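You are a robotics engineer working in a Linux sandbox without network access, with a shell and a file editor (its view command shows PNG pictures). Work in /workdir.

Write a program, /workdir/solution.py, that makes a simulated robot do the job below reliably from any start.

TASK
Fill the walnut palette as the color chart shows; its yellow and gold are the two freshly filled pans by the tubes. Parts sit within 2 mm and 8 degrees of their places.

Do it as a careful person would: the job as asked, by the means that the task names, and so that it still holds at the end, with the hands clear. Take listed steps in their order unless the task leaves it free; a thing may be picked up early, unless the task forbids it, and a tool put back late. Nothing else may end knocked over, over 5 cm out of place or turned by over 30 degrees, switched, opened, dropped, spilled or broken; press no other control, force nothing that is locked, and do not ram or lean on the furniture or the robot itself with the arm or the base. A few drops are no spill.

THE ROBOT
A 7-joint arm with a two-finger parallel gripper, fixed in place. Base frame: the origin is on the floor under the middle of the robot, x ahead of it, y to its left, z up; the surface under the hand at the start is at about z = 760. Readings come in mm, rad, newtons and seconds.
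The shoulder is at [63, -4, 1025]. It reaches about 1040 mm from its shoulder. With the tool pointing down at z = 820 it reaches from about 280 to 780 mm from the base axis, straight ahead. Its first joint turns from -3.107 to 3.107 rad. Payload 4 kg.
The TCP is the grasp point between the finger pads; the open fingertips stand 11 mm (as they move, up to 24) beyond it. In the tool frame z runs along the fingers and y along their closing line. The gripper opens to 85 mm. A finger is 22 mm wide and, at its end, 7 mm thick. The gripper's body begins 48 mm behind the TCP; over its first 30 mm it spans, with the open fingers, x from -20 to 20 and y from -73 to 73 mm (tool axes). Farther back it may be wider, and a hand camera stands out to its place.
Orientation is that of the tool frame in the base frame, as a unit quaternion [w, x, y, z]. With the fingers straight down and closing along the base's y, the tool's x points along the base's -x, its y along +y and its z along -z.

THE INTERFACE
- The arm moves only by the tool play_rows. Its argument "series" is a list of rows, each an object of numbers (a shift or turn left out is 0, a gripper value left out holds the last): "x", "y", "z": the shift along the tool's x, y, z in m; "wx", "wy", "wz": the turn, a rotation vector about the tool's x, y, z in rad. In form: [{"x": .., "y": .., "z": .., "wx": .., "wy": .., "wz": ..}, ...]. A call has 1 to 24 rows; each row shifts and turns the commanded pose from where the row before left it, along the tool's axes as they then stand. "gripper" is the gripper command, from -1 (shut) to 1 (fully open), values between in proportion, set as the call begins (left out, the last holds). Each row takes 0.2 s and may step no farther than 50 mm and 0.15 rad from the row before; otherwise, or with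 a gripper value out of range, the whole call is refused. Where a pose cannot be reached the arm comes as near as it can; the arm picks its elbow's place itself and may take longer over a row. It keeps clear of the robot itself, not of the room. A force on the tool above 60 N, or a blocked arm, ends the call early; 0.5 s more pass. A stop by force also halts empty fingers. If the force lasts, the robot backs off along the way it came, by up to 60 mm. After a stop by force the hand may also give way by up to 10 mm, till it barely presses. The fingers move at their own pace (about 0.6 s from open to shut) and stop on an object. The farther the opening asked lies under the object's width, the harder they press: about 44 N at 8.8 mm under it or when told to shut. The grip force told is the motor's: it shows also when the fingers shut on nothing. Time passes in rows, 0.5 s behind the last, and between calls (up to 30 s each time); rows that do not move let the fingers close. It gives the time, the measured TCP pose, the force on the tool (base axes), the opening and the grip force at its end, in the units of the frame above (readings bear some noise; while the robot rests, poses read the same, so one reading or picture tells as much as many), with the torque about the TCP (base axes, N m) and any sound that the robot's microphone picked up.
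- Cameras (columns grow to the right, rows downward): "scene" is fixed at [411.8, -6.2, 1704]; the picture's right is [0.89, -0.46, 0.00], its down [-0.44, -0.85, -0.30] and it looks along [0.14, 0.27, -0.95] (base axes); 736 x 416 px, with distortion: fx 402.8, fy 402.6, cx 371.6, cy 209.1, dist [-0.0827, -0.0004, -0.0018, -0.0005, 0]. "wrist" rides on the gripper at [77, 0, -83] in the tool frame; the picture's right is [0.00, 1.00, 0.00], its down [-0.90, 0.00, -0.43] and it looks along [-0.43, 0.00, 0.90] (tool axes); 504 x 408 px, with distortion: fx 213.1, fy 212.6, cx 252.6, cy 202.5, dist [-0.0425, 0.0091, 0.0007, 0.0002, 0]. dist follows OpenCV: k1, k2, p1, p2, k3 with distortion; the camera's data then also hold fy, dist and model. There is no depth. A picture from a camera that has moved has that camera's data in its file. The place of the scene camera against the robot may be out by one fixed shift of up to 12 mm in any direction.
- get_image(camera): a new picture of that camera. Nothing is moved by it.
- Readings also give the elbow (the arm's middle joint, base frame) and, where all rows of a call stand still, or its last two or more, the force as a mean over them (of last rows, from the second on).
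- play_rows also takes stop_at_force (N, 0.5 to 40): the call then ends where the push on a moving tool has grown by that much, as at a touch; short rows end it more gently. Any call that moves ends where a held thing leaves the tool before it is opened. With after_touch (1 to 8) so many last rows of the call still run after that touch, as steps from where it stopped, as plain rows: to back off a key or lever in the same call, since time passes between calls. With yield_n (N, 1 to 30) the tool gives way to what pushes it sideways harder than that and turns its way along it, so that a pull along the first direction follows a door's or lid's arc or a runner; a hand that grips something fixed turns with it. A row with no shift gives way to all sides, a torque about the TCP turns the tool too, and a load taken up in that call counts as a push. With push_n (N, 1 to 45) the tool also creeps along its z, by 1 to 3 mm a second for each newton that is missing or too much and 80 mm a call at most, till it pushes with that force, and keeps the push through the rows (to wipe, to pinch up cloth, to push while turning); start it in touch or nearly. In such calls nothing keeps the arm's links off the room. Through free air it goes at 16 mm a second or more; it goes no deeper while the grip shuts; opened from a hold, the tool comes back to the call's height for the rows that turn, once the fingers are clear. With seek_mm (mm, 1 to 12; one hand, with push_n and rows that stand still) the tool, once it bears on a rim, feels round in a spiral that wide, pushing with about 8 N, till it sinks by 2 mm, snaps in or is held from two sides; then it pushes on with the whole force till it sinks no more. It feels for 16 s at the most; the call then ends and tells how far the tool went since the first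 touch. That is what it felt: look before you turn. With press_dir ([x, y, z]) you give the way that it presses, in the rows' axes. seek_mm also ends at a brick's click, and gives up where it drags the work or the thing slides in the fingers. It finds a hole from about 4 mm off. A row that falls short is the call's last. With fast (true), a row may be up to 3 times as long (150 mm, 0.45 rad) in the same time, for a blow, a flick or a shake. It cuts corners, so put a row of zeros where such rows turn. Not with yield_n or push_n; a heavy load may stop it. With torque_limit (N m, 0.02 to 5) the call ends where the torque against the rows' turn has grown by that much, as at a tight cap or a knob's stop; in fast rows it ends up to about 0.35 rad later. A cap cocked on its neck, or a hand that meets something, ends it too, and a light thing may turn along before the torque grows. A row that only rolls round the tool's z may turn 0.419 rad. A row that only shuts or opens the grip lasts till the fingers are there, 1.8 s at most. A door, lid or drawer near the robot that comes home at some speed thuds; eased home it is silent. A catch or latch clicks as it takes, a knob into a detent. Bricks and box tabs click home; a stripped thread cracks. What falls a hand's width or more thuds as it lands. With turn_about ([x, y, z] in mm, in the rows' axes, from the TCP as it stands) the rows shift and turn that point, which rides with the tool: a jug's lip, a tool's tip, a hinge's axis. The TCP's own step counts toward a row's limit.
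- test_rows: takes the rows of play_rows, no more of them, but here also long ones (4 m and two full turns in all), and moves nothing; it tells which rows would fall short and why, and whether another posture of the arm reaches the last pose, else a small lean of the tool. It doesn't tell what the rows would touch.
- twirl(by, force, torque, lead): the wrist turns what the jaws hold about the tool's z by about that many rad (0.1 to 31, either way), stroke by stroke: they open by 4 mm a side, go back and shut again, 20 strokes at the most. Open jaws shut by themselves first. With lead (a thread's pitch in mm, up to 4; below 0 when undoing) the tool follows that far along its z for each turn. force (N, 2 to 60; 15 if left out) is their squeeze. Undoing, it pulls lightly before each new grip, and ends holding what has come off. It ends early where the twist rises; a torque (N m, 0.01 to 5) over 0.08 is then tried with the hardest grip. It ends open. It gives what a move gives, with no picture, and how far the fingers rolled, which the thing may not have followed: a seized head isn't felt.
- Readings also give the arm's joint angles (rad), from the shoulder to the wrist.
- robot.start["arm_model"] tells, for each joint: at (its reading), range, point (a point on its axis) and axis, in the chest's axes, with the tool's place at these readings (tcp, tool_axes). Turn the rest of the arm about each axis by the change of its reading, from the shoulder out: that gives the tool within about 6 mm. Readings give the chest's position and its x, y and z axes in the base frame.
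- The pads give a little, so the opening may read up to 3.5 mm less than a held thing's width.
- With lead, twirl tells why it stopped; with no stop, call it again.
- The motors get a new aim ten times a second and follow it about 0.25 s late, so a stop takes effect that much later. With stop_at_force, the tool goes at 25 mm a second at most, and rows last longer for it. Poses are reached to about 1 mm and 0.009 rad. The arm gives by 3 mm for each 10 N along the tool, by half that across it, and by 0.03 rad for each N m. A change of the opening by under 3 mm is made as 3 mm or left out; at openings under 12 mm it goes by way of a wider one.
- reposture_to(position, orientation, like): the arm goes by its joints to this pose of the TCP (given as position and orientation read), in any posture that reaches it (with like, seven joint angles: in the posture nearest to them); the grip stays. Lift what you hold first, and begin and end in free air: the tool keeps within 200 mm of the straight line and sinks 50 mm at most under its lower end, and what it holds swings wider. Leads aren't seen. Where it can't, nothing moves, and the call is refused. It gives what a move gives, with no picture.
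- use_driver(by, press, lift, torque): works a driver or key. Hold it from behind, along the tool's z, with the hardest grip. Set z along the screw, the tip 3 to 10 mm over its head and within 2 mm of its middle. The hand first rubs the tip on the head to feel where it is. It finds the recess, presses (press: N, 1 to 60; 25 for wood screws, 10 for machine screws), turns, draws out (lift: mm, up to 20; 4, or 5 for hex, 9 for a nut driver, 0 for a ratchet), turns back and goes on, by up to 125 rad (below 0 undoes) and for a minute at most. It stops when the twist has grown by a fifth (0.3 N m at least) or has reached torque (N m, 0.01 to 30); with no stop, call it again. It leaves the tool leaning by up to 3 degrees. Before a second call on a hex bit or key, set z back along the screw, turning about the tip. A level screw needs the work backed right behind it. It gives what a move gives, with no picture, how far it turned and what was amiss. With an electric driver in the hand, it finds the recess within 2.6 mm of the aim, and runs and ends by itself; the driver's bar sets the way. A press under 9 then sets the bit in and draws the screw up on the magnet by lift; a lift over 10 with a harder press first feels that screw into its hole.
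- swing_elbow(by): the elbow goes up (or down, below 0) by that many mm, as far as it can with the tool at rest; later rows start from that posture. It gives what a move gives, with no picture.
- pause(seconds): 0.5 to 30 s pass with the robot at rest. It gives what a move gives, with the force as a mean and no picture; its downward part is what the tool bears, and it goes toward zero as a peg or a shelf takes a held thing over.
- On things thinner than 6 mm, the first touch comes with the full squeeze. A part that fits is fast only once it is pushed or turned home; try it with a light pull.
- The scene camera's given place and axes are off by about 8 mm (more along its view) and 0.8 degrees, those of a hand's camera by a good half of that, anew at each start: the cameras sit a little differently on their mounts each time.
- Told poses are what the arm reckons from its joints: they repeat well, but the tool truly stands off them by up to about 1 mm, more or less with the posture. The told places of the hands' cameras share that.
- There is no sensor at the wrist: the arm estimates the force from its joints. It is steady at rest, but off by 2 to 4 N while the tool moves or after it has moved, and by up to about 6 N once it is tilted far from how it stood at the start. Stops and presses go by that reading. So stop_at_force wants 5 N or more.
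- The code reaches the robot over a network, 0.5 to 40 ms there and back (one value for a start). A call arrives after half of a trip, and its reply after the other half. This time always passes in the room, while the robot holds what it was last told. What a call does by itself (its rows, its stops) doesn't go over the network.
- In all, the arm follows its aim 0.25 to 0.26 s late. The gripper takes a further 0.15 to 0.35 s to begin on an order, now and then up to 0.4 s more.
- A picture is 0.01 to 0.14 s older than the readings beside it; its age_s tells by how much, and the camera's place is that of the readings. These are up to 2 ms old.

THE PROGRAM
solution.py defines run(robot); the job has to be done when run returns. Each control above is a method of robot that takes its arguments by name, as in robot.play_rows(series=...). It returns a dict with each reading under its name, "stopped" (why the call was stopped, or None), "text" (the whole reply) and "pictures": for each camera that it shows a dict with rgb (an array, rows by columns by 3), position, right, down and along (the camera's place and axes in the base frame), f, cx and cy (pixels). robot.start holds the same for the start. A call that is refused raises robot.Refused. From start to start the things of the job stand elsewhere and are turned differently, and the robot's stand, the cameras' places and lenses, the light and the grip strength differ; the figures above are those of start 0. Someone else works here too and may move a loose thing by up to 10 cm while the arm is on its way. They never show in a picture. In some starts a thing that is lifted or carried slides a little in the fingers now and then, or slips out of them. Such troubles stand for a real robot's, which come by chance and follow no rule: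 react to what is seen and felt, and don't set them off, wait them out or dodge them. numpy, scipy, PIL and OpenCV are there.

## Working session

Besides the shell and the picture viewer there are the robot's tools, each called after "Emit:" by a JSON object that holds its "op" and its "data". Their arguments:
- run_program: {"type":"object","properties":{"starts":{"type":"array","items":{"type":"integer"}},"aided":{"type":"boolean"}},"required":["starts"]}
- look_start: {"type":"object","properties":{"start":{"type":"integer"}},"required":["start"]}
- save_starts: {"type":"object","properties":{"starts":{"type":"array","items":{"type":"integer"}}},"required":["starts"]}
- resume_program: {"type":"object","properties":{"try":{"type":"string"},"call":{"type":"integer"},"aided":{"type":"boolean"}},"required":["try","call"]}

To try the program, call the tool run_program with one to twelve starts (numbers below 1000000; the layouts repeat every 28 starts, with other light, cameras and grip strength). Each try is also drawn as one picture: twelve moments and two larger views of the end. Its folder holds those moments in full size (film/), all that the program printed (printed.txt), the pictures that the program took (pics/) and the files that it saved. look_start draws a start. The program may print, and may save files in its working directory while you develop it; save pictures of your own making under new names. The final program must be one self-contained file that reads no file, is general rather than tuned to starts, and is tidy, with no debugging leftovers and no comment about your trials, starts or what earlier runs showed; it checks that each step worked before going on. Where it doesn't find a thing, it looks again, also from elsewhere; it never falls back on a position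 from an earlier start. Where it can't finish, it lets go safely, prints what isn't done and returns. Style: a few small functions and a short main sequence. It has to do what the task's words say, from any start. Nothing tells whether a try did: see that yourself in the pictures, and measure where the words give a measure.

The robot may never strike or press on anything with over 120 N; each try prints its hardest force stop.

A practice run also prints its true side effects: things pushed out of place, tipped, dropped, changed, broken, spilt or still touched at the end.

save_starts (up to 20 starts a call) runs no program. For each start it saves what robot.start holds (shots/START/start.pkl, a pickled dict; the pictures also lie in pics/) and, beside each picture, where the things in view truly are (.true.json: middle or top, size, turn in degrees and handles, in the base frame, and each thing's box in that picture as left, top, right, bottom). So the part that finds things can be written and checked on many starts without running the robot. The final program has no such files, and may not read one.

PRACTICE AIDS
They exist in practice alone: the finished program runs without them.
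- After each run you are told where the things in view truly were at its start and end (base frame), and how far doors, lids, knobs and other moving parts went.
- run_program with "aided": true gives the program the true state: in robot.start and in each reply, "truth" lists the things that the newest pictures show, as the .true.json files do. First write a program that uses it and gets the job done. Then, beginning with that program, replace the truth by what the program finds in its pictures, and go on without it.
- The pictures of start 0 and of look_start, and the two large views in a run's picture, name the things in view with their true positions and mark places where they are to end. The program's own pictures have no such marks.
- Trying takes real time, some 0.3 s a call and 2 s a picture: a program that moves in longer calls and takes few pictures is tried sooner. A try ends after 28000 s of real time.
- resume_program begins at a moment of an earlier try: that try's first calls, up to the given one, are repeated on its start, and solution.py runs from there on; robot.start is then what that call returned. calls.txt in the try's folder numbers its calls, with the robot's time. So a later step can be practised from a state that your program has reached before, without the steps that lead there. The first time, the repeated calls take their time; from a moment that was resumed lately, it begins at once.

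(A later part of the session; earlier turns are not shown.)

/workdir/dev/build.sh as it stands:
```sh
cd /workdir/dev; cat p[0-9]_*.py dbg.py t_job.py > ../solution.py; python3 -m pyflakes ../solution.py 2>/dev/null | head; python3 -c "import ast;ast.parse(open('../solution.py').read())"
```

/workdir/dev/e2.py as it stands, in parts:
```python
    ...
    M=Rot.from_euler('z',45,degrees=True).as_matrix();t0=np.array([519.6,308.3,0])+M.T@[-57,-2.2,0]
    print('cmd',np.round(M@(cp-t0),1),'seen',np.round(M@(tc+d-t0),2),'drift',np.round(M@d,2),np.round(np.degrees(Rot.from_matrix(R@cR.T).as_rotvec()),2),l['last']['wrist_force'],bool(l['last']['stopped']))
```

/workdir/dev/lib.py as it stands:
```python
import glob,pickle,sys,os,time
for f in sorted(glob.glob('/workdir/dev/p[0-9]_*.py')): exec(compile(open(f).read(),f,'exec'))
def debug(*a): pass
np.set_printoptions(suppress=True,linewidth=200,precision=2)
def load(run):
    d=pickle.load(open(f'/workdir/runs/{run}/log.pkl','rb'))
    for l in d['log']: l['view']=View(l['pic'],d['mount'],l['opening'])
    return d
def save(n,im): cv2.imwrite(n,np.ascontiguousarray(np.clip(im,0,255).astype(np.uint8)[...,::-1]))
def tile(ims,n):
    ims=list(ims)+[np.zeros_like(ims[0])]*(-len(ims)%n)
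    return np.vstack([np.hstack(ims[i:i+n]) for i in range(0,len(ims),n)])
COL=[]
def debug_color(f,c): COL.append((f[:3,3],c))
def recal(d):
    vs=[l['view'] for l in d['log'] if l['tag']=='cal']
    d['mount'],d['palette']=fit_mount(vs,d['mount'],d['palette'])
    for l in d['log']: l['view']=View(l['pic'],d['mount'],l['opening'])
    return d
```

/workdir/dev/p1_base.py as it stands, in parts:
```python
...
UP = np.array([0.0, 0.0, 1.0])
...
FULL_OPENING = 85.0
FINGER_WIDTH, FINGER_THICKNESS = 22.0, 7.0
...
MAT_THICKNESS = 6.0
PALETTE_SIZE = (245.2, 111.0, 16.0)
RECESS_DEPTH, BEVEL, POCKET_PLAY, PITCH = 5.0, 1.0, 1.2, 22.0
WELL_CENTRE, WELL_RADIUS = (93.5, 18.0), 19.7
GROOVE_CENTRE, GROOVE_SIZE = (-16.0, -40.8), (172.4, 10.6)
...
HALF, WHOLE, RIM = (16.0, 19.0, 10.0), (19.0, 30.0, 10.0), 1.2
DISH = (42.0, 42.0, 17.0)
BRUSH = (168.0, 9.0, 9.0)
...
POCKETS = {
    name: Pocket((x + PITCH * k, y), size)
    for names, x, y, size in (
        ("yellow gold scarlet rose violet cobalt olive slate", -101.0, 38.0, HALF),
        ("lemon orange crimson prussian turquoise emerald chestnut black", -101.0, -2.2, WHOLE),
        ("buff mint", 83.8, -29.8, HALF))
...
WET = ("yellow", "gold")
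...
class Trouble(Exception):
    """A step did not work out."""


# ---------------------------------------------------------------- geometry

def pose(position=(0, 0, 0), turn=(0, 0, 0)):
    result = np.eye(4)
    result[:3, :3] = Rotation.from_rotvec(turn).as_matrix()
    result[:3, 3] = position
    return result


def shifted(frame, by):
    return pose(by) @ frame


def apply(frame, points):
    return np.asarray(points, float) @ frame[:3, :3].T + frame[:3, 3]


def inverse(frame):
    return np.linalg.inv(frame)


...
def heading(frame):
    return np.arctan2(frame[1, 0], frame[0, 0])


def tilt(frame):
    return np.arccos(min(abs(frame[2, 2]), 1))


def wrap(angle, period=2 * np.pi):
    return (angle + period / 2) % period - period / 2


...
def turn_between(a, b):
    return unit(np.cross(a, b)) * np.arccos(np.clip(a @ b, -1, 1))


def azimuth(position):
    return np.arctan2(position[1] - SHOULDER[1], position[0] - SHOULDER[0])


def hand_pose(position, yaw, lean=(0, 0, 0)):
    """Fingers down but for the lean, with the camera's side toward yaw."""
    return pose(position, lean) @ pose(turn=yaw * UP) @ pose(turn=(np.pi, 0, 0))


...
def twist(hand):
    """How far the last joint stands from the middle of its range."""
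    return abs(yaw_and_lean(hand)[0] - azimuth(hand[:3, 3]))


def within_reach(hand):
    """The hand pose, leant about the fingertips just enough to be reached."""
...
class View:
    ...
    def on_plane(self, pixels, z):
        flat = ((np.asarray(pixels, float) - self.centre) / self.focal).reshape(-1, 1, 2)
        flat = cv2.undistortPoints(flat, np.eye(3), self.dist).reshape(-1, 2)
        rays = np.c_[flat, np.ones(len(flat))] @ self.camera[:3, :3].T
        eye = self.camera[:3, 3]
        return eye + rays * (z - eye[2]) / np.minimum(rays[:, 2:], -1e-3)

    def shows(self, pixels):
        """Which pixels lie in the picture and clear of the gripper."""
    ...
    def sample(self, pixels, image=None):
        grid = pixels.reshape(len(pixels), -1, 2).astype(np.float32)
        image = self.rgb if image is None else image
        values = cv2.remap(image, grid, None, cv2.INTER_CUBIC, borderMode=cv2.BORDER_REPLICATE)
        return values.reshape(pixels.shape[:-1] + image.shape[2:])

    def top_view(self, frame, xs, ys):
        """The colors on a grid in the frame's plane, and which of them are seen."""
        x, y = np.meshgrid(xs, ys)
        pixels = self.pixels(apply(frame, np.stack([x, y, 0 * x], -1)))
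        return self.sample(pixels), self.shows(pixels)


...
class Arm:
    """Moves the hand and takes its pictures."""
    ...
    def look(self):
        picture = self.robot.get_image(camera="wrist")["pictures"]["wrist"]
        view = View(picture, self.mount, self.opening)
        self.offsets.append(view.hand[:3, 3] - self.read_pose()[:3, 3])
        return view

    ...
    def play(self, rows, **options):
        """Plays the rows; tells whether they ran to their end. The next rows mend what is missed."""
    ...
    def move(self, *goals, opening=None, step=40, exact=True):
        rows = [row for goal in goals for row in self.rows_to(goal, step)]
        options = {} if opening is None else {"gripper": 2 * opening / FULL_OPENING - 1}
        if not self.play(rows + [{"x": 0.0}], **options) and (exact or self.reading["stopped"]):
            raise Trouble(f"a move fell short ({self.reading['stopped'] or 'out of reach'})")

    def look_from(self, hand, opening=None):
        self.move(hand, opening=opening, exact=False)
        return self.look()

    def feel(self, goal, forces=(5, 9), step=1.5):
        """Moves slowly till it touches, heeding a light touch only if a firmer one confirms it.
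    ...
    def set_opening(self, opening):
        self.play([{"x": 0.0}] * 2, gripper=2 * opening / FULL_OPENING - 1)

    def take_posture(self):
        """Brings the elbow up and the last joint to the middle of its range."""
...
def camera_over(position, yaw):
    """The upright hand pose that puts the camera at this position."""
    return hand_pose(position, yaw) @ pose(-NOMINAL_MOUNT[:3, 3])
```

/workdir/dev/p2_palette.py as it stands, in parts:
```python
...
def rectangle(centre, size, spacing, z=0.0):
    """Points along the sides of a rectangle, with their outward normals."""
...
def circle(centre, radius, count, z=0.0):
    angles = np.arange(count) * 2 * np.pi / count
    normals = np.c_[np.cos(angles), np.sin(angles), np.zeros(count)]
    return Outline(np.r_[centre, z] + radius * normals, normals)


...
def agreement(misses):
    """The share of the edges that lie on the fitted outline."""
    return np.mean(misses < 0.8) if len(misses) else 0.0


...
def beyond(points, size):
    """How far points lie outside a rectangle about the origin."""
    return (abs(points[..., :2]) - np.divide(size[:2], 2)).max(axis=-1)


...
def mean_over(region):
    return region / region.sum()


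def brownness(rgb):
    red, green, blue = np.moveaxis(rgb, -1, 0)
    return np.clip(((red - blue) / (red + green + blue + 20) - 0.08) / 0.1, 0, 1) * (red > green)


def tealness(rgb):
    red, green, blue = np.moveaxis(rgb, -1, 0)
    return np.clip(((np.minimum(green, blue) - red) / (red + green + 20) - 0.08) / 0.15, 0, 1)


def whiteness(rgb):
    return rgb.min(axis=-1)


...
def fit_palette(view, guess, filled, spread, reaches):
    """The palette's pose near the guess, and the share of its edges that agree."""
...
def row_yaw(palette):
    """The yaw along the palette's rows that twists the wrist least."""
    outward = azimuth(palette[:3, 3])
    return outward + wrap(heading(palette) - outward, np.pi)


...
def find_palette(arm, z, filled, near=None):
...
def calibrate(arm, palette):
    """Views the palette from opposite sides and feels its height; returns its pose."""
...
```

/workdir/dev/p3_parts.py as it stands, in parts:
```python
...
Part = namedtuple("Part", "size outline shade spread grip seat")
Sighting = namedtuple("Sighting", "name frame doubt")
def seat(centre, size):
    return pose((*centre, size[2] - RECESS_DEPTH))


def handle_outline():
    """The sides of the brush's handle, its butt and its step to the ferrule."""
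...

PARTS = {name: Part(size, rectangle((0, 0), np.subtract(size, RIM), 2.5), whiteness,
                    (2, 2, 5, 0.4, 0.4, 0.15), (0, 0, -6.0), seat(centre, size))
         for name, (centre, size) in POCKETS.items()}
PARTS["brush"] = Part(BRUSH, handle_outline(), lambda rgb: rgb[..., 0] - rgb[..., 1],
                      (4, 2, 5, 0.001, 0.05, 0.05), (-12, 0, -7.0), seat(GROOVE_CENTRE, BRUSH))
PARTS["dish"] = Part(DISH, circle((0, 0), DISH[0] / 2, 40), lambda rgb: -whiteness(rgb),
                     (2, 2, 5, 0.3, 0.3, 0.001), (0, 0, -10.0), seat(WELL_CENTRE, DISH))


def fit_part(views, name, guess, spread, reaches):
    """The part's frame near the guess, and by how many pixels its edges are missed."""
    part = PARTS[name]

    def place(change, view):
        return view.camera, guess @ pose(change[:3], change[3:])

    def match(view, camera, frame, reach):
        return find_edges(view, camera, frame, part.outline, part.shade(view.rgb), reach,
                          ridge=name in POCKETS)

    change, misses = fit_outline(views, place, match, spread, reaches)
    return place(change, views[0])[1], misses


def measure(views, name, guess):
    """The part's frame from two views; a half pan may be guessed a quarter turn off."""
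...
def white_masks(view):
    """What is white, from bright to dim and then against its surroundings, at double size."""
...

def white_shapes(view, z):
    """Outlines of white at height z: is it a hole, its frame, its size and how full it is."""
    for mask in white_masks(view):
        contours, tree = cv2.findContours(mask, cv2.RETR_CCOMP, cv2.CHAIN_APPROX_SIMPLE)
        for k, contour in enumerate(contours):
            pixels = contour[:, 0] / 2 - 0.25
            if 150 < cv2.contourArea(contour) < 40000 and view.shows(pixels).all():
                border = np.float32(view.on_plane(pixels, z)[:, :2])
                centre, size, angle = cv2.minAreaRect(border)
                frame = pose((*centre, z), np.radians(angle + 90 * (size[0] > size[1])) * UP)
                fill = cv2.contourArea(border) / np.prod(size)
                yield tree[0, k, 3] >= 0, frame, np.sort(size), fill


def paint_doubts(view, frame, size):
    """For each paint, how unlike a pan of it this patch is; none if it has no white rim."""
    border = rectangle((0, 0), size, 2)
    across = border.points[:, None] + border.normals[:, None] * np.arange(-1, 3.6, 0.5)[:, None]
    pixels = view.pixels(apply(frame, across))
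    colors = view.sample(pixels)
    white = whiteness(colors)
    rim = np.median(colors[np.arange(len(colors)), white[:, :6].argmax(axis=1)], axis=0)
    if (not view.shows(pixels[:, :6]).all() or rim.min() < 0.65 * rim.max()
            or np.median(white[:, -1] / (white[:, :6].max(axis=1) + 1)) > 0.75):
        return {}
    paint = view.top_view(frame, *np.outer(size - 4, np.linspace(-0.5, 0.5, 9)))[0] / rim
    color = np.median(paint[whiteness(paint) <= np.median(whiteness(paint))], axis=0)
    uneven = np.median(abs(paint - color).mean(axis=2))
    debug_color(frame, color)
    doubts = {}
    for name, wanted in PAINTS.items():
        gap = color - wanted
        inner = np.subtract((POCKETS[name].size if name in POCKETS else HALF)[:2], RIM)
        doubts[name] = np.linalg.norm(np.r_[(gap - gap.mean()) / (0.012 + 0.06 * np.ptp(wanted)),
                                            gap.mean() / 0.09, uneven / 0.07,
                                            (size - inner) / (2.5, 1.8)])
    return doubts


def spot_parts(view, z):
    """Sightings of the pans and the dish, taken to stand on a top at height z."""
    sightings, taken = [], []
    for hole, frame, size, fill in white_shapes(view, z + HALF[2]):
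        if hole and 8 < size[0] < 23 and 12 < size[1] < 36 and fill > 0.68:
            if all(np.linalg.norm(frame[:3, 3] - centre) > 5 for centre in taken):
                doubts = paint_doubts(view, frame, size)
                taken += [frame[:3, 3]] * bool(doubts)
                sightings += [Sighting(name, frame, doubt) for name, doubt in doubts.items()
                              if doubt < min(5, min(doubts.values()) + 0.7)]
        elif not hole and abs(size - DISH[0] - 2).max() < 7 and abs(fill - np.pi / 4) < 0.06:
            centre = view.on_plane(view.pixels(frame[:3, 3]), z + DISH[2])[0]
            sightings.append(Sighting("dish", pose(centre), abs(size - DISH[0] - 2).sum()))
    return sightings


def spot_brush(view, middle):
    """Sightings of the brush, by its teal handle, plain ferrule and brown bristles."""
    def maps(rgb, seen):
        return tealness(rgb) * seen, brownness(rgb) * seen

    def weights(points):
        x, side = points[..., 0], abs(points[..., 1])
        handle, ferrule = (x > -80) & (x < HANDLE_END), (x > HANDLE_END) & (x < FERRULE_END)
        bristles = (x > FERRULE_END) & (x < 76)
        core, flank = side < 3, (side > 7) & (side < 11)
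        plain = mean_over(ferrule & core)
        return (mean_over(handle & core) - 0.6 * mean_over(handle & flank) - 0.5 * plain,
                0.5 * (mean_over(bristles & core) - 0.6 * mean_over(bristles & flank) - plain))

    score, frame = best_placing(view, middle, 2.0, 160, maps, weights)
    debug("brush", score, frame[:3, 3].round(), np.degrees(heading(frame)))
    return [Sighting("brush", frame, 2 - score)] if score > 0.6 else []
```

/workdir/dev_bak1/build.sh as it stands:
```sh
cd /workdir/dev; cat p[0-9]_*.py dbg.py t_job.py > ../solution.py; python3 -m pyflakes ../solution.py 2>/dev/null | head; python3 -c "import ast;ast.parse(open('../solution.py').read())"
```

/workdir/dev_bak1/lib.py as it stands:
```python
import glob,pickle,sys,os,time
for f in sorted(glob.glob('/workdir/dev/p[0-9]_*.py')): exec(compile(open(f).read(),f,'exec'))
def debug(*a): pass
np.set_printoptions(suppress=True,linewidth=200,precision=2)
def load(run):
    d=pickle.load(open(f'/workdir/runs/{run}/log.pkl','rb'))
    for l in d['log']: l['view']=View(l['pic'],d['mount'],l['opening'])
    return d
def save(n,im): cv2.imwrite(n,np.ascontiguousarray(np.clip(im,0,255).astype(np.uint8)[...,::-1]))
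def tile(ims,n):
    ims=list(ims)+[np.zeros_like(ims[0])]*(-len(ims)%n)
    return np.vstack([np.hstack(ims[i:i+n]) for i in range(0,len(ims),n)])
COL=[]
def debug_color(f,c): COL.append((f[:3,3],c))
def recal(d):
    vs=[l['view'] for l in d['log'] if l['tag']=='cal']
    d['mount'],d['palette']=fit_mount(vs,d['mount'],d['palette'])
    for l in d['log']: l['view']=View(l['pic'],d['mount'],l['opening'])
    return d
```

```bash
cd /workdir/dev; python3 - <<'E'
s=open('p3_parts.py').read()
old=s[s.index('PARTS = {name'):s.index('def fit_part')]
new='''PARTS = {name: Part(size, rectangle((0, 0), np.subtract(size, RIM), 2.5), whiteness,
                    (2, 2, 5, 0.4, 0.4, 0.15), (0, 0, -4.3 if name in WET else -6.0),
                    seat(centre, size))
         for name, (centre, size) in POCKETS.items()}
PARTS["brush"] = Part(BRUSH, handle_outline(), lambda rgb: rgb[..., 0] - rgb[..., 1],
                      (4, 2, 5, 0.001, 0.05, 0.05), (-12, 0, -7.0), seat(GROOVE_CENTRE, BRUSH))
PARTS["dish"] = Part(DISH, circle((0, 0), DISH[0] / 2, 40), lambda rgb: -whiteness(rgb),
                     (2, 2, 5, 0.3, 0.3, 0.001), (0, 0, -11.0), seat(WELL_CENTRE, DISH))


'''
s=s.replace(old,new)
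old=s[s.index('def white_shapes'):s.index('def paint_doubts')]
new='''def white_shapes(view, ground):
    """Outlines of white at the height of a pan's rim: is it a hole, its frame, size and fill."""
    for mask in white_masks(view):
        contours, tree = cv2.findContours(mask, cv2.RETR_CCOMP, cv2.CHAIN_APPROX_SIMPLE)
        for k, contour in enumerate(contours):
            pixels = contour[:, 0] / 2 - 0.25
            if 150 < cv2.contourArea(contour) < 40000 and view.shows(pixels).all():
                z = ground(view, pixels.mean(axis=0)) + HALF[2]
                border = np.float32(view.on_plane(pixels, z)[:, :2])
                centre, size, angle = cv2.minAreaRect(border)
                frame = pose((*centre, z), np.radians(angle + 90 * (size[0] > size[1])) * UP)
                fill = cv2.contourArea(border) / np.prod(size)
                yield tree[0, k, 3] >= 0, frame, np.sort(size), fill


'''
s=s.replace(old,new)
old=s[s.index('def spot_parts'):s.index('def spot_brush')]
new='''def spot_parts(view, ground):
    """Sightings of the pans and the dish; ground(view, pixel) is the height they stand on."""
    sightings, taken = [], []
    for hole, frame, size, fill in white_shapes(view, ground):
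        if hole and 8 < size[0] < 23 and 12 < size[1] < 36 and fill > 0.68:
            if all(np.linalg.norm(frame[:3, 3] - centre) > 5 for centre in taken):
                doubts = paint_doubts(view, frame, size)
                taken += [frame[:3, 3]] * bool(doubts)
                sightings += [Sighting(name, frame, doubt) for name, doubt in doubts.items()
                              if doubt < min(5, min(doubts.values()) + 0.7)]
        elif not hole and abs(size - DISH[0] - 2).max() < 7 and abs(fill - np.pi / 4) < 0.06:
            centre = view.on_plane(view.pixels(frame[:3, 3]), frame[2, 3] + DISH[2] - HALF[2])[0]
            sightings.append(Sighting("dish", pose(centre), abs(size - DISH[0] - 2).sum()))
    return sightings


'''
s=s.replace(old,new)
open('p3_parts.py','w').write(s)
E
cat > p4_job.py <<'E'
# ---------------------------------------------------------------- what is known of the desk

CARRY = 20.0                      # the fingertips travel this high above the palette
VIEW_OPENING, CLEARANCE = 58.0, 7.0
SPARE_PLACES = ((-185.0, -30.0), (185.0, -30.0))
SURVEY = ((-220, -85), (0, -85), (220, -85), (220, 35), (0, 35), (-220, 35),
          (-190, 160), (0, 160), (190, 160))
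FINGERS_DOWN = pose(turn=(np.pi, 0, 0))


class Desk:
    """The palette's pose, the parts seated in it, and where the others were last seen."""

    def __init__(self, arm, palette):
        self.arm = arm
        self.palette = palette
        self.filled = {}              # the frames of the seated parts, in the palette's frame
        self.sightings = []
        self.surveys = 0

    @property
    def mat(self):
        return self.palette[2, 3] - PALETTE_SIZE[2]

    def ground(self, view, pixel):
        """The height of what a pan that shows at this pixel stands on."""
        top = self.palette[2, 3] - RECESS_DEPTH / 2
        point = apply(inverse(self.palette), view.on_plane(pixel, top + HALF[2])[0])
        return top if beyond(point, PALETTE_SIZE) < 0 else self.mat

    def carried(self, hand):
        return shifted(hand, (self.palette[2, 3] + CARRY - hand[2, 3]) * UP)

    def over(self, u, v, height, turn=0.0):
        """The hand that has the camera over this point of the palette's frame."""
        yaw = heading(self.palette) + np.pi / 2 + turn
        return camera_over(apply(self.palette, (u, v, height)), yaw)

    def follow_palette(self, view):
        palette, share = fit_palette(view, self.palette, self.filled, 1.5, (2.9, 1.5, 1))
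        debug("follow", palette[:2, 3].round(1), np.degrees(heading(palette)).round(2), round(share, 2))
        if share < 0.6:
            raise Trouble("the palette is not where it was")
        self.palette = palette

    def check_palette(self):
        try:
            self.follow_palette(self.arm.look_from(self.over(0, 45, 170), FULL_OPENING))
        except Trouble:
            self.palette = find_palette(self.arm, self.palette[2, 3], self.filled,
                                        near=self.palette[:3, 3])

    def loose_parts(self, view):
        """Sightings of parts, but for those that are known to be seated."""
        seats = [apply(self.palette, frame[:3, 3]) for frame in self.filled.values()]
        return [sighting for sighting in spot_parts(view, self.ground)
                if all(np.linalg.norm(sighting.frame[:3, 3] - place) > 8 for place in seats)]

    def survey(self):
        """Looks over the whole work area, each time from somewhat other places."""
        spread, height, turn = ((1, 150, 0), (1.2, 185, 0.3), (1.1, 165, -0.3))[self.surveys % 3]
        self.surveys += 1
        self.sightings = []
        for u, v in SURVEY:
            view = self.arm.look_from(self.over(spread * u, v, height, turn), FULL_OPENING)
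            self.sightings += self.loose_parts(view)
            if "brush" not in self.filled and v < 100:
                self.sightings += spot_brush(view, self.palette @ pose((spread * u, v, -5)))

    def last_seen(self, name):
        sighting = best_sighting(self.sightings, name)
        return None if sighting is None else sighting.frame

    def note(self, name, frame):
        self.sightings = [sighting for sighting in self.sightings if sighting.name != name]
        self.sightings.append(Sighting(name, frame, 0.0))

    def forget(self, name, frame):
        self.sightings = [sighting for sighting in self.sightings if sighting.name != name
                          or np.linalg.norm(sighting.frame[:2, 3] - frame[:2, 3]) > 15]


def best_sighting(sightings, name):
    return min((sighting for sighting in sightings if sighting.name == name),
               key=lambda sighting: sighting.doubt, default=None)


def facing_outward(frame, name):
    """The yaw along the part's x that twists the wrist least."""
    return azimuth(frame[:3, 3]) if name == "dish" else row_yaw(frame)


def sight(desk, name):
    """Goes to look straight down on a part; returns that view and the part's rough frame."""
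    surveys = desk.surveys
    for _ in range(6):
        while desk.last_seen(name) is None and desk.surveys < surveys + 2:
            desk.check_palette()
            desk.survey()
        guess = desk.last_seen(name)
        if guess is None:
            break
        above = apply(guess, (PARTS[name].grip[0], 0, 0))
        above[2] = desk.palette[2, 3] + 130
        view = desk.arm.look_from(camera_over(above, facing_outward(guess, name))
                                  @ pose((25, 0, 0)), VIEW_OPENING)
        sighting = best_sighting(spot_brush(view, guess) if name == "brush"
                                 else desk.loose_parts(view), name)
        debug("sight", name, sighting and (round(sighting.doubt, 1), (sighting.frame[:2, 3] - guess[:2, 3]).round()))
        desk.forget(name, guess)
        if sighting is not None:
            desk.sightings.append(sighting._replace(doubt=0.0))
            if np.linalg.norm(sighting.frame[:2, 3] - guess[:2, 3]) < 25:
                return view, sighting.frame
    raise Lost("it is not to be seen")


def levelled(desk, name, frame):
    """A frame that is nearly level is made so, and put on the mat or desk if it is near them."""
    size = PARTS[name].size
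    if tilt(frame) * max(size) > 0.55 * MAT_THICKNESS:
        return frame
    x, y, z = frame[:3, 3]
    for ground in (desk.mat, desk.mat - MAT_THICKNESS):
        if abs(ground + size[2] - z) < 2:
            z = ground + size[2]
    return pose((x, y, z), heading(frame) * UP)


def locate(desk, name):
    """Measures a part from above and from where the hand stands over it."""
    view, guess = sight(desk, name)
    over = hand_pose(apply(guess, PARTS[name].grip), facing_outward(guess, name))
    views = [view, desk.arm.look_from(desk.carried(over))]
    desk.forget(name, guess)
    frame = levelled(desk, name, measure(views, name, guess))
    desk.note(name, frame)
    return view, frame


# ---------------------------------------------------------------- gripping

# frame is the part's frame, turned so that the fingers close along its y: in the
# base frame for a Grip, in the hand's for a Hold. A square grip lets the part go
# into its place as it is held.
Grip = namedtuple("Grip", "hand frame turn width square cost")
Hold = namedtuple("Hold", "name frame turn width")


def clutter(desk, view, name, frame, points):
    """How surely another thing stands at each of these points near a part."""
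    part = PARTS[name]
    local = apply(inverse(frame), points)
    found = np.zeros(points.shape[:-1])
    if name != "brush":
        white = np.median(whiteness(view.sample(view.pixels(apply(frame, part.outline.points)))))
        tops = np.concatenate([points[..., :2], np.full_like(points[..., 2:], frame[2, 3])], -1)
        found = np.clip((whiteness(view.sample(view.pixels(tops))) / white - 0.7) / 0.15, 0, 1)
        own = (np.linalg.norm(local[..., :2], axis=-1) - DISH[0] / 2 if name == "dish"
               else beyond(local, part.size))
        found *= own > 2
        brush = desk.last_seen("brush")
        if brush is not None and "brush" not in desk.filled:
            found += beyond(apply(inverse(brush), points), (BRUSH[0], 22)) < 0
    in_palette = apply(inverse(desk.palette), points)
    return found + ((beyond(in_palette, PALETTE_SIZE) < 0) & (in_palette[..., 2] < -3))


def finger_room(width):
    """Points of the hand's frame that the fingertips need free, with a margin."""
    across = width / 2 + np.arange(0.5, CLEARANCE / 2 + FINGER_THICKNESS + 2)
    along = np.arange(-FINGER_WIDTH / 2 - 1.5, FINGER_WIDTH / 2 + 2)
    x, y = np.meshgrid(along, np.r_[-across, across])
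    return np.stack([x, y, 0 * x], -1)


def seating_turn(name):
    """A pan or the dish goes in with the camera toward the palette's middle."""
    return np.pi * (PARTS[name].seat[0, 3] > -10)


def gap_to_neighbours(desk, name, shift):
    """How far the fingers, so shifted on a pan, will stay from the pans seated beside it."""
    x, y = PARTS[name].seat[:2, 3]
    x += shift * np.cos(seating_turn(name))
    return min([abs(pocket.centre[0] - x) - (pocket.size[0] + FINGER_WIDTH) / 2
                for other, pocket in POCKETS.items()
                if other in desk.filled and pocket.centre[1] == y], default=np.inf)


def grips(desk, view, name, frame):
    """The ways to grip a part, each with what speaks against it."""
    part = PARTS[name]
    steps = {"brush": 2, "dish": 16}.get(name, 4)
    gaps = {shift: min(gap_to_neighbours(desk, name, shift), 3.0)
            for shift in ((0, -2, 2, -4, 4, -7, 7) if name in POCKETS else (0,))}
    for turn in np.arange(steps) * 2 * np.pi / steps:
        crosswise = name in POCKETS and abs(np.sin(turn)) > 0.5
        turned = frame @ pose(part.grip) @ pose(turn=turn * UP)
        roll = np.clip(np.arcsin(turned[2, 1]), -0.4, 0.4)
        yaw = np.arctan2(-turned[0, 1], turned[1, 1])
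        for shift, gap in gaps.items():
            hand = within_reach(pose(apply(turned, (shift, 0, 0)), yaw * UP)
                                @ pose(turn=(roll, 0, 0)) @ FINGERS_DOWN)
            width = part.size[0 if crosswise else 1]
            square = (not crosswise and max(tilt(hand), tilt(frame)) < np.radians(2.5)
                      and gap > max(gaps.values()) - 0.5 and abs(shift) < 5)
            blocked = clutter(desk, view, name, frame, apply(hand, finger_room(width))).sum()
            cost = (blocked + 12 * (not square) + 150 * turned[2, 1] ** 2 + abs(shift)
                    + 2 * twist(hand) + 100 * (twist(hand) > 2.6))
            yield Grip(hand, frame @ pose(turn=turn * UP), turn, width, square, cost)


def choose_grip(desk, view, name, frame, failed):
    """The best grip, shunning those that are like the ones that failed."""
    def cost(grip):
        likes = [np.linalg.norm(grip.hand[:3, 3] - hand[:3, 3]) < 3
                 and abs(grip.hand[:3, 1] @ hand[:3, 1]) > 0.95 for hand in failed]
        return grip.cost + 15 * sum(likes)

    grip = min(grips(desk, view, name, frame), key=cost)
    debug("grip", name, round(grip.turn, 1), apply(inverse(grip.frame), grip.hand[:3, 3]).round(1), grip.square, round(grip.cost))
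    return grip


def holding(arm, hold):
    return hold is not None and hold.width - 4 < arm.opening < hold.width + 3


def pace(hold):
    return 15 if hold.name in WET else 35


def pick(desk, name, grip):
    """Grips a part where it lies."""
    arm = desk.arm
    depth = -PARTS[name].grip[2]
    arm.move(desk.carried(grip.hand @ pose(-(depth + 9) * UP)), opening=grip.width + CLEARANCE)
    arm.move(grip.hand @ pose(-(depth + 9) * UP), step=10)
    arm.move(grip.hand @ pose(-(depth + 3.5) * UP), step=4)
    short = arm.feel(grip.hand)
    if short > 2.5:
        debug("touched", short)
        raise Trouble("the fingers met something on their way down")
    if short > 0.8:
        arm.move(arm.hand @ pose(-0.8 * UP))
    arm.set_opening(max(grip.width - 10, 0))
    hold = Hold(name, inverse(arm.hand) @ grip.frame, grip.turn, grip.width)
    debug("held", hold.frame[:3, 3].round(1), round(arm.opening, 1))
    if not holding(arm, hold):
        raise Trouble("the fingers did not close on it")
    hold.frame[1, 3] = 0
    return hold


def let_go(desk):
    """Eases the fingers open and lifts them clear."""
    arm = desk.arm
    opening = arm.opening
    for wider in (3.2, CLEARANCE):
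        arm.set_opening(min(opening + wider, FULL_OPENING))
    arm.move(desk.carried(arm.hand), step=10, exact=False)


# ---------------------------------------------------------------- putting down

def spare_place(desk, lean):
    """The middle of the roomiest patch of bare mat at the nearer end of the palette."""
    for u, v in sorted(SPARE_PLACES, key=lambda place: np.linalg.norm(
            apply(desk.palette, (*place, 0)) - desk.arm.hand[:3, 3])):
        upright = desk.over(u, v + 20, 132)
        desk.arm.move(hand_pose(upright[:3, 3], heading(upright), lean), step=20, exact=False)
        middle = desk.palette @ pose((u, v, -10))
        grid = np.arange(-70.0, 71)
        rgb, seen = desk.arm.look().top_view(middle, grid, grid)
        rgb = cv2.GaussianBlur(rgb, (0, 0), 1)
        plain = np.ptp(rgb, axis=-1) < 0.3 * rgb.max(axis=-1)
        step = cv2.morphologyEx(whiteness(rgb), cv2.MORPH_GRADIENT, np.ones((5, 5)))
        bare = np.pad(seen & plain & (step < 0.3 * whiteness(rgb)), 1)
        room = cv2.distanceTransform(np.uint8(bare), cv2.DIST_L2, 5)[1:-1, 1:-1]
        row, column = np.unravel_index(room.argmax(), room.shape)
        debug("spare", room.max(), u + grid[column], v + grid[row])
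        if room.max() > 25:
            break
    return np.r_[apply(middle, (grid[column], grid[row], 0))[:2], desk.mat]


def set_down(desk, hold):
    """Lays the held part on a bare patch of the mat, to be gripped anew."""
    arm, size = desk.arm, PARTS[hold.name].size
    yaw = heading(desk.palette) + np.pi / 2
    lean = turn_between((hand_pose((0, 0, 0), yaw) @ hold.frame)[:3, 2], UP)
    lean *= min(1, 0.3 / (np.linalg.norm(lean) + 1e-9))
    hand = hand_pose(spare_place(desk, lean), yaw, lean)
    corners = np.array([(x, y, -1) for x in (-0.5, 0.5) for y in (-0.5, 0.5)]) * size
    if hold.width != size[1]:
        corners = corners[:, (1, 0, 2)]
    hand = shifted(hand, (desk.mat - 1 - apply(hand @ hold.frame, corners)[:, 2].min()) * UP)
    arm.move(desk.carried(hand), shifted(hand, 10 * UP), step=15)
    arm.feel(hand)
    part = arm.hand @ hold.frame
    desk.note(hold.name, pose(part[:3, 3], heading(part) * UP))
    let_go(desk)


def seating_hand(desk, hold):
    """The hand that has the held part in its place."""
    turn = hold.turn if hold.name == "brush" else seating_turn(hold.name)
    return desk.palette @ PARTS[hold.name].seat @ pose(turn=turn * UP) @ inverse(hold.frame)


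def insert(desk, hold):
    """Lowers the held part into its place; tells whether it went in."""
    arm = desk.arm
    for _ in range(2):
        arm.move(desk.carried(seating_hand(desk, hold)), step=pace(hold))
        view = arm.look()
        desk.follow_palette(view)
        debug_drift(view, hold)
        home = seating_hand(desk, hold)
        for height in (12, 7.5):
            arm.move(shifted(home, height * UP), step=5)
        error = home[:3, 3] - arm.hand[:3, 3]
        goal = shifted(home, max(desk.palette[2, 3] - home[2, 3], -1) * UP)
        short = arm.feel(goal)
        debug("insert", hold.name, error[:2].round(1), (goal[:3, 3] - arm.hand[:3, 3]).round(1), round(arm.hand[2, 3] - home[2, 3], 1), np.round(arm.reading["wrist_force"]))
        if min(short, arm.hand[2, 3] - home[2, 3]) < 1.5:
            return True
        arm.move(desk.carried(goal), step=8)
    return False


def seated(desk, views, name):
    """The part's frame in the palette if the views show it lying in its place, else None."""
    place = desk.palette @ PARTS[name].seat
    frame, misses = fit_part(views, name, place, (2, 2, 1, 1e-4, 1e-4, 0.05), (3, 1.5, 1))
    off = inverse(place) @ frame
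    debug("seated", name, off[:3, 3].round(1), np.degrees(heading(off)).round(1), round(agreement(misses), 2), len(misses))
    if (agreement(misses) > (0.8 if name in POCKETS else 0.45) and abs(off[:3, 3]).max() < 2
            and abs(heading(off)) < np.radians(6)):
        return inverse(desk.palette) @ frame
    return None


# ---------------------------------------------------------------- the job

def in_place(desk, name, frame):
    """Whether a measured part lies in its place."""
    off = inverse(desk.palette @ PARTS[name].seat) @ frame
    turn = {"dish": 0, "brush": wrap(heading(off))}.get(name, wrap(heading(off), np.pi))
    return abs(off[:3, 3]).max() < 2 and max(abs(turn), tilt(off)) < np.radians(7)


def fill(desk, name):
    """Brings one part to its place, by way of the mat if it cannot be gripped squarely."""
    arm, failed = desk.arm, []
    for _ in range(7):
        hold = None
        try:
            view, frame = locate(desk, name)
            if in_place(desk, name, frame):
                desk.filled[name] = PARTS[name].seat
                return
            grip = choose_grip(desk, view, name, frame, failed)
            failed.append(grip.hand)
            hold = pick(desk, name, grip)
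            failed.pop()
            arm.move(desk.carried(arm.hand), step=12)
            if not (grip.square and insert(desk, hold)):
                set_down(desk, hold)
                continue
            desk.note(name, desk.palette @ PARTS[name].seat)
            hold = None
            let_go(desk)
            view = arm.look_from(desk.carried(arm.hand), FULL_OPENING)
            desk.follow_palette(view)
            frame = seated(desk, [view], name)
            if frame is not None:
                desk.filled[name] = frame
                return
        except Lost as trouble:
            print(f"{name}: {trouble}")
            return
        except Trouble as trouble:
            print(f"{name}: {trouble}")
            debug("TROUBLE", name, trouble)
            recover(desk, hold)


def recover(desk, hold):
    """Frees the hand and makes sure of the palette's place."""
    arm = desk.arm
    arm.play([{"x": 0.0}] * 2)
    if holding(arm, hold):
        arm.move(desk.carried(arm.hand), step=12, exact=False)
        set_down(desk, hold)
    else:
        if hold is not None:
            desk.note(hold.name, arm.hand @ hold.frame)
        let_go(desk)
    desk.check_palette()


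def next_part(desk, names):
    """Half pans first, beginning with those on the spare places; then all in the chart's order.

    So no whole pan has to go between two others, where the fingers barely fit.
    """
    def urgency(name):
        frame = desk.last_seen(name)
        if PARTS[name].size != HALF or frame is None:
            return np.inf
        place = apply(inverse(desk.palette), frame[:3, 3])[:2]
        return np.linalg.norm(np.subtract(SPARE_PLACES, place), axis=1).min()
    return min(names, key=urgency)


def fill_all(desk):
    desk.survey()
    names = [name for name in PARTS if name not in desk.filled]
    while names:
        name = next_part(desk, names)
        names.remove(name)
        fill(desk, name)


def inspect(desk):
    """Looks along the palette and strikes off the parts that are no longer in their places."""
    desk.check_palette()
    views = {u: desk.arm.look_from(desk.over(u, 25, 130), FULL_OPENING) for u in (-100, -30, 40, 110)}
    for name in list(desk.filled):
        near = [view for u, view in views.items()
                if abs(u - PARTS[name].seat[0, 3]) < 70 + PARTS[name].size[0] / 2]
        if seated(desk, near, name) is None:
            del desk.filled[name]
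E
python3 - <<'E'
s=open('/workdir/dev/p1_base.py').read()
s=s.replace('''    """A step did not work out."""
''','''    """A step did not work out."""


class Lost(Trouble):
    """A thing is not found."""
''')
open('/workdir/dev/p1_base.py','w').write(s)
E
cat > dbg.py <<'E'


# ---- development only
import pickle, time
LOG=[];TAG=[''];TAP=[None];LAST={}
def debug(*a):
    open("debug.txt","a").write(f"[{TAP[0].n} p{len(LOG)-1}] "+" ".join(map(str,a)).replace('np.float64','')+"\n")
def debug_color(f,c): pass
def debug_drift(view, hold):
    guess = view.hand @ hold.frame
    frame, misses = fit_part([view], hold.name, guess, (3, 0.01, 0.01, 1e-4, 1e-4, 1e-4), (3, 1.5))
    LOG[-1]['hold']=tuple(hold)
    tr=[t for t in LOG[-1]['truth'] or [] if tkey(t['name'])==hold.name]
    debug("drift", hold.name, round(apply(inverse(guess), frame[:3, 3])[0], 2), round(agreement(misses),2), len(misses),
          'true',[(apply(inverse(guess),t['centre'])+(0,0,5)).round(1).tolist()+[t['tilt']] for t in tr])
def tkey(n): return 'yellow' if 'aryl' in n else 'gold' if 'quin' in n else n.split()[0]
class Tap:
    def __init__(s,r): s._r=r; s.start=r.start; s.Refused=r.Refused; s.last=r.start; s.n=0; TAP[0]=s; s.pos={}; s.calls=[]
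    def __getattr__(s,k):
        f=getattr(s._r,k)
        def g(**kw):
            out=f(**kw); s.n+=1
            if k=='get_image':
                LOG.append(dict(n=s.n,pic=dict(out['pictures'][kw['camera']]),truth=out.get('truth'),opening=s.last['gripper_width'],joints=s.last['joint angles'],tag=TAG[0]))
            elif 'position' in out:
                s.last=out
                s.calls.append((s.n,out['position'],out['orientation'],out['gripper_width'],out['gripper_force'],out['wrist_force'],out['stopped'],out.get('truth')))
                if out['stopped'] and 'as much as was asked' not in out['stopped']: debug('  !!',k,out['stopped'][:200])
                if 'sound' in out['text'] or 'thud' in out['text']: debug('  SOUND',out['text'][-200:])
            for t in out.get('truth') or []:
                p=np.array(t['centre']); q=s.pos.get(t['name'])
                if q is not None and np.linalg.norm(p-q[0])>2.5 and np.linalg.norm(p-np.array(s.last['position'])+25*UP)>20 and not q[1]:
                    debug('  MOVED',t['name'],q[0],p,t['tilt'])
                s.pos[t['name']]=(p,np.linalg.norm(p-np.array(s.last['position'])+25*UP)<20)
            return out
        return g
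def dump(**kw): pickle.dump(dict(log=LOG,calls=TAP[0].calls,**kw),open('log.pkl','wb'))
def report(desk): debug('palette',desk.palette[:3,3].round(1),np.degrees(heading(desk.palette)))
E
cat > t_job.py <<'E'
def run(robot):
    t0=time.time()
    robot=Tap(robot);arm=Arm(robot);desk=None
    try:
        arm.take_posture()
        desk=Desk(arm,calibrate(arm,find_palette(arm,782.,{})))
        for r in range(2):
            fill_all(desk)
            inspect(desk)
            print('missing',[n for n in PARTS if n not in desk.filled],round(time.time()-t0))
            if len(desk.filled)==len(PARTS): break
        report(desk)
    finally:
        dump(mount=arm.mount,palette=desk and desk.palette)
E
sh build.sh
cat > /tmp/s5.py <<'E'
exec(open('/workdir/dev/lib.py').read())
class A: pass
for r,ii in (('011_start13',[6,7,8,9,10,11,146,133]),('011_start0',[6,7,8,9,10,11,108,134]),('011_start6',[6,7,8,9,10,11,100])):
  d=load(r); pal=d['palette']
  for i in ii:
    v=d['log'][i]['view']; t0=time.time()
    mid=pose((*v.camera[:2,3],pal[2,3]-5))
    s=spot_brush(v,mid)
    print(r,i,[(round(2-x.doubt,2),apply(inverse(pal),x.frame[:3,3])[:2].round(),round(np.degrees(heading(inverse(pal)@x.frame)))) for x in s],round(time.time()-t0,1))
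E
python3 /tmp/s5.py
```

```text
011_start13 6 [(np.float32(0.75), array([ -69., -112.]), -180)] 0.9
011_start13 7 [(np.float32(1.21), array([ -24., -112.]), 0)] 0.8
011_start13 8 [(np.float32(0.81), array([ 119., -157.]), -174)] 0.8
011_start13 9 [(np.float32(0.95), array([ 190., -139.]), -180)] 0.8
011_start13 10 [(np.float32(0.94), array([ -30., -139.]), -180)] 0.8
011_start13 11 [(np.float32(0.96), array([-188., -139.]), 0)] 0.8
011_start13 146 [(np.float32(0.9), array([ -23., -112.]), 0)] 0.8
011_start13 133 [(np.float32(1.39), array([ -23., -112.]), 0)] 0.8
011_start0 6 [(np.float32(0.76), array([ -58., -152.]), -3)] 0.8
011_start0 7 [(np.float32(1.1), array([ -25., -113.]), 0)] 0.8
011_start0 8 [(np.float32(0.9), array([ 152., -154.]), -174)] 0.8
011_start0 9 [(np.float32(0.94), array([ 189., -138.]), -180)] 0.8
011_start0 10 [(np.float32(0.97), array([  23., -138.]), 0)] 0.8
011_start0 11 [(np.float32(0.98), array([-197., -139.]), 0)] 0.8
011_start0 108 [(np.float32(1.25), array([ -26., -111.]), 0)] 0.9
011_start0 134 [(np.float32(0.73), array([  -6., -149.]), 3)] 1.0
011_start6 6 [(np.float32(0.75), array([ -39., -151.]), 0)] 0.9
011_start6 7 [(np.float32(1.35), array([ -24., -112.]), 0)] 0.9
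011_start6 8 [(np.float32(0.71), array([ 110., -154.]), -171)] 0.9
011_start6 9 [(np.float32(0.91), array([ 195., -138.]), -180)] 0.9
011_start6 10 [(np.float32(1.0), array([ -25., -140.]), -180)] 0.9
011_start6 11 [(np.float32(0.72), array([-188., -139.]), 0)] 1.0
011_start6 100 [(np.float32(0.94), array([ -25., -112.]), 0)] 1.0
```

```bash
cd /workdir/dev; python3 - <<'E'
s=open('p3_parts.py').read()
s=s.replace('''        return tealness(rgb) * seen, brownness(rgb) * seen
''','''        return tealness(rgb) * seen, brownness(rgb) * seen, ~seen
''').replace('''                0.5 * (mean_over(bristles & core) - 0.6 * mean_over(bristles & flank) - plain))
''','''                0.5 * (mean_over(bristles & core) - 0.6 * mean_over(bristles & flank) - plain),
                -mean_over((ferrule | bristles) & core))
''')
open('p3_parts.py','w').write(s)
s=open('p4_job.py').read()
s=s.replace('''        sighting = best_sighting(spot_brush(view, guess) if name == "brush"
                                 else desk.loose_parts(view), name)
''','''        if name == "brush":
            return view, guess
        sighting = best_sighting(desk.loose_parts(view), name)
''')
s=s.replace('''            if "brush" not in self.filled and v < 100:
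                self.sightings += spot_brush(view, self.palette @ pose((spread * u, v, -5)))
''','''            if "brush" not in self.filled and v < 100:
                self.sightings += spot_brush(view, self.palette @ pose((spread * u, v, -5)))
        if "brush" not in self.filled:
            view = self.arm.look_from(self.over(0, 10, 280, turn))
            self.sightings += spot_brush(view, shifted(self.palette, -5 * UP))
''')
open('p4_job.py','w').write(s)
E
sed -i 's/\[6,7,8,9,10,11,146,133\]/[6,7,8,9,10,11,15,88,145,133]/; s/\[6,7,8,9,10,11,108,134\]/[6,7,8,9,10,11,15,120,133]/; s/\[6,7,8,9,10,11,100\]/[6,7,8,9,10,11,15]/' /tmp/s5.py; python3 /tmp/s5.py | sed 's/np.float32//'; sh build.sh
```

```text
011_start13 6 [((0.75), array([ -69., -112.]), -180)] 1.4
011_start13 7 [((1.21), array([ -24., -112.]), 0)] 1.4
011_start13 8 [((0.81), array([ 119., -157.]), -174)] 1.3
011_start13 9 [((0.8), array([292.,   2.]), -117)] 1.3
011_start13 10 [((0.82), array([ -23., -112.]), 0)] 1.2
011_start13 11 [((0.91), array([-147.,   66.]), -174)] 1.1
011_start13 15 [((0.9), array([ 279., -138.]), 105)] 1.2
011_start13 88 [((0.91), array([ 278., -138.]), 105)] 1.2
011_start13 145 [((0.92), array([ -23., -111.]), 0)] 1.2
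011_start13 133 [((1.39), array([ -23., -112.]), 0)] 1.3
011_start0 6 [((0.67), array([-411., -122.]), -117)] 1.3
011_start0 7 [((1.1), array([ -25., -113.]), 0)] 1.3
011_start0 8 [((0.9), array([ 152., -154.]), -174)] 1.4
011_start0 9 [((0.79), array([250.,  71.]), -180)] 1.3
011_start0 10 [((0.77), array([ -23., -112.]), 0)] 1.3
011_start0 11 [((0.77), array([-273.,  -60.]), 0)] 1.3
011_start0 15 [((0.92), array([  65., -152.]), -9)] 1.3
011_start0 120 [((0.91), array([  64., -152.]), -9)] 1.3
011_start0 133 [((0.97), array([ -24., -111.]), 0)] 1.3
011_start6 6 [((0.72), array([ -71., -113.]), -180)] 1.3
011_start6 7 [((1.35), array([ -24., -112.]), 0)] 1.3
011_start6 8 [((0.71), array([ 110., -154.]), -171)] 1.3
011_start6 9 [((0.8), array([319., -54.]), 177)] 1.3
011_start6 10 [((0.92), array([ -23., -112.]), 0)] 1.3
011_start6 11 [((0.7), array([-280.,   32.]), 30)] 1.4
011_start6 15 [((1.02), array([ -24., -110.]), 0)] 1.4
```

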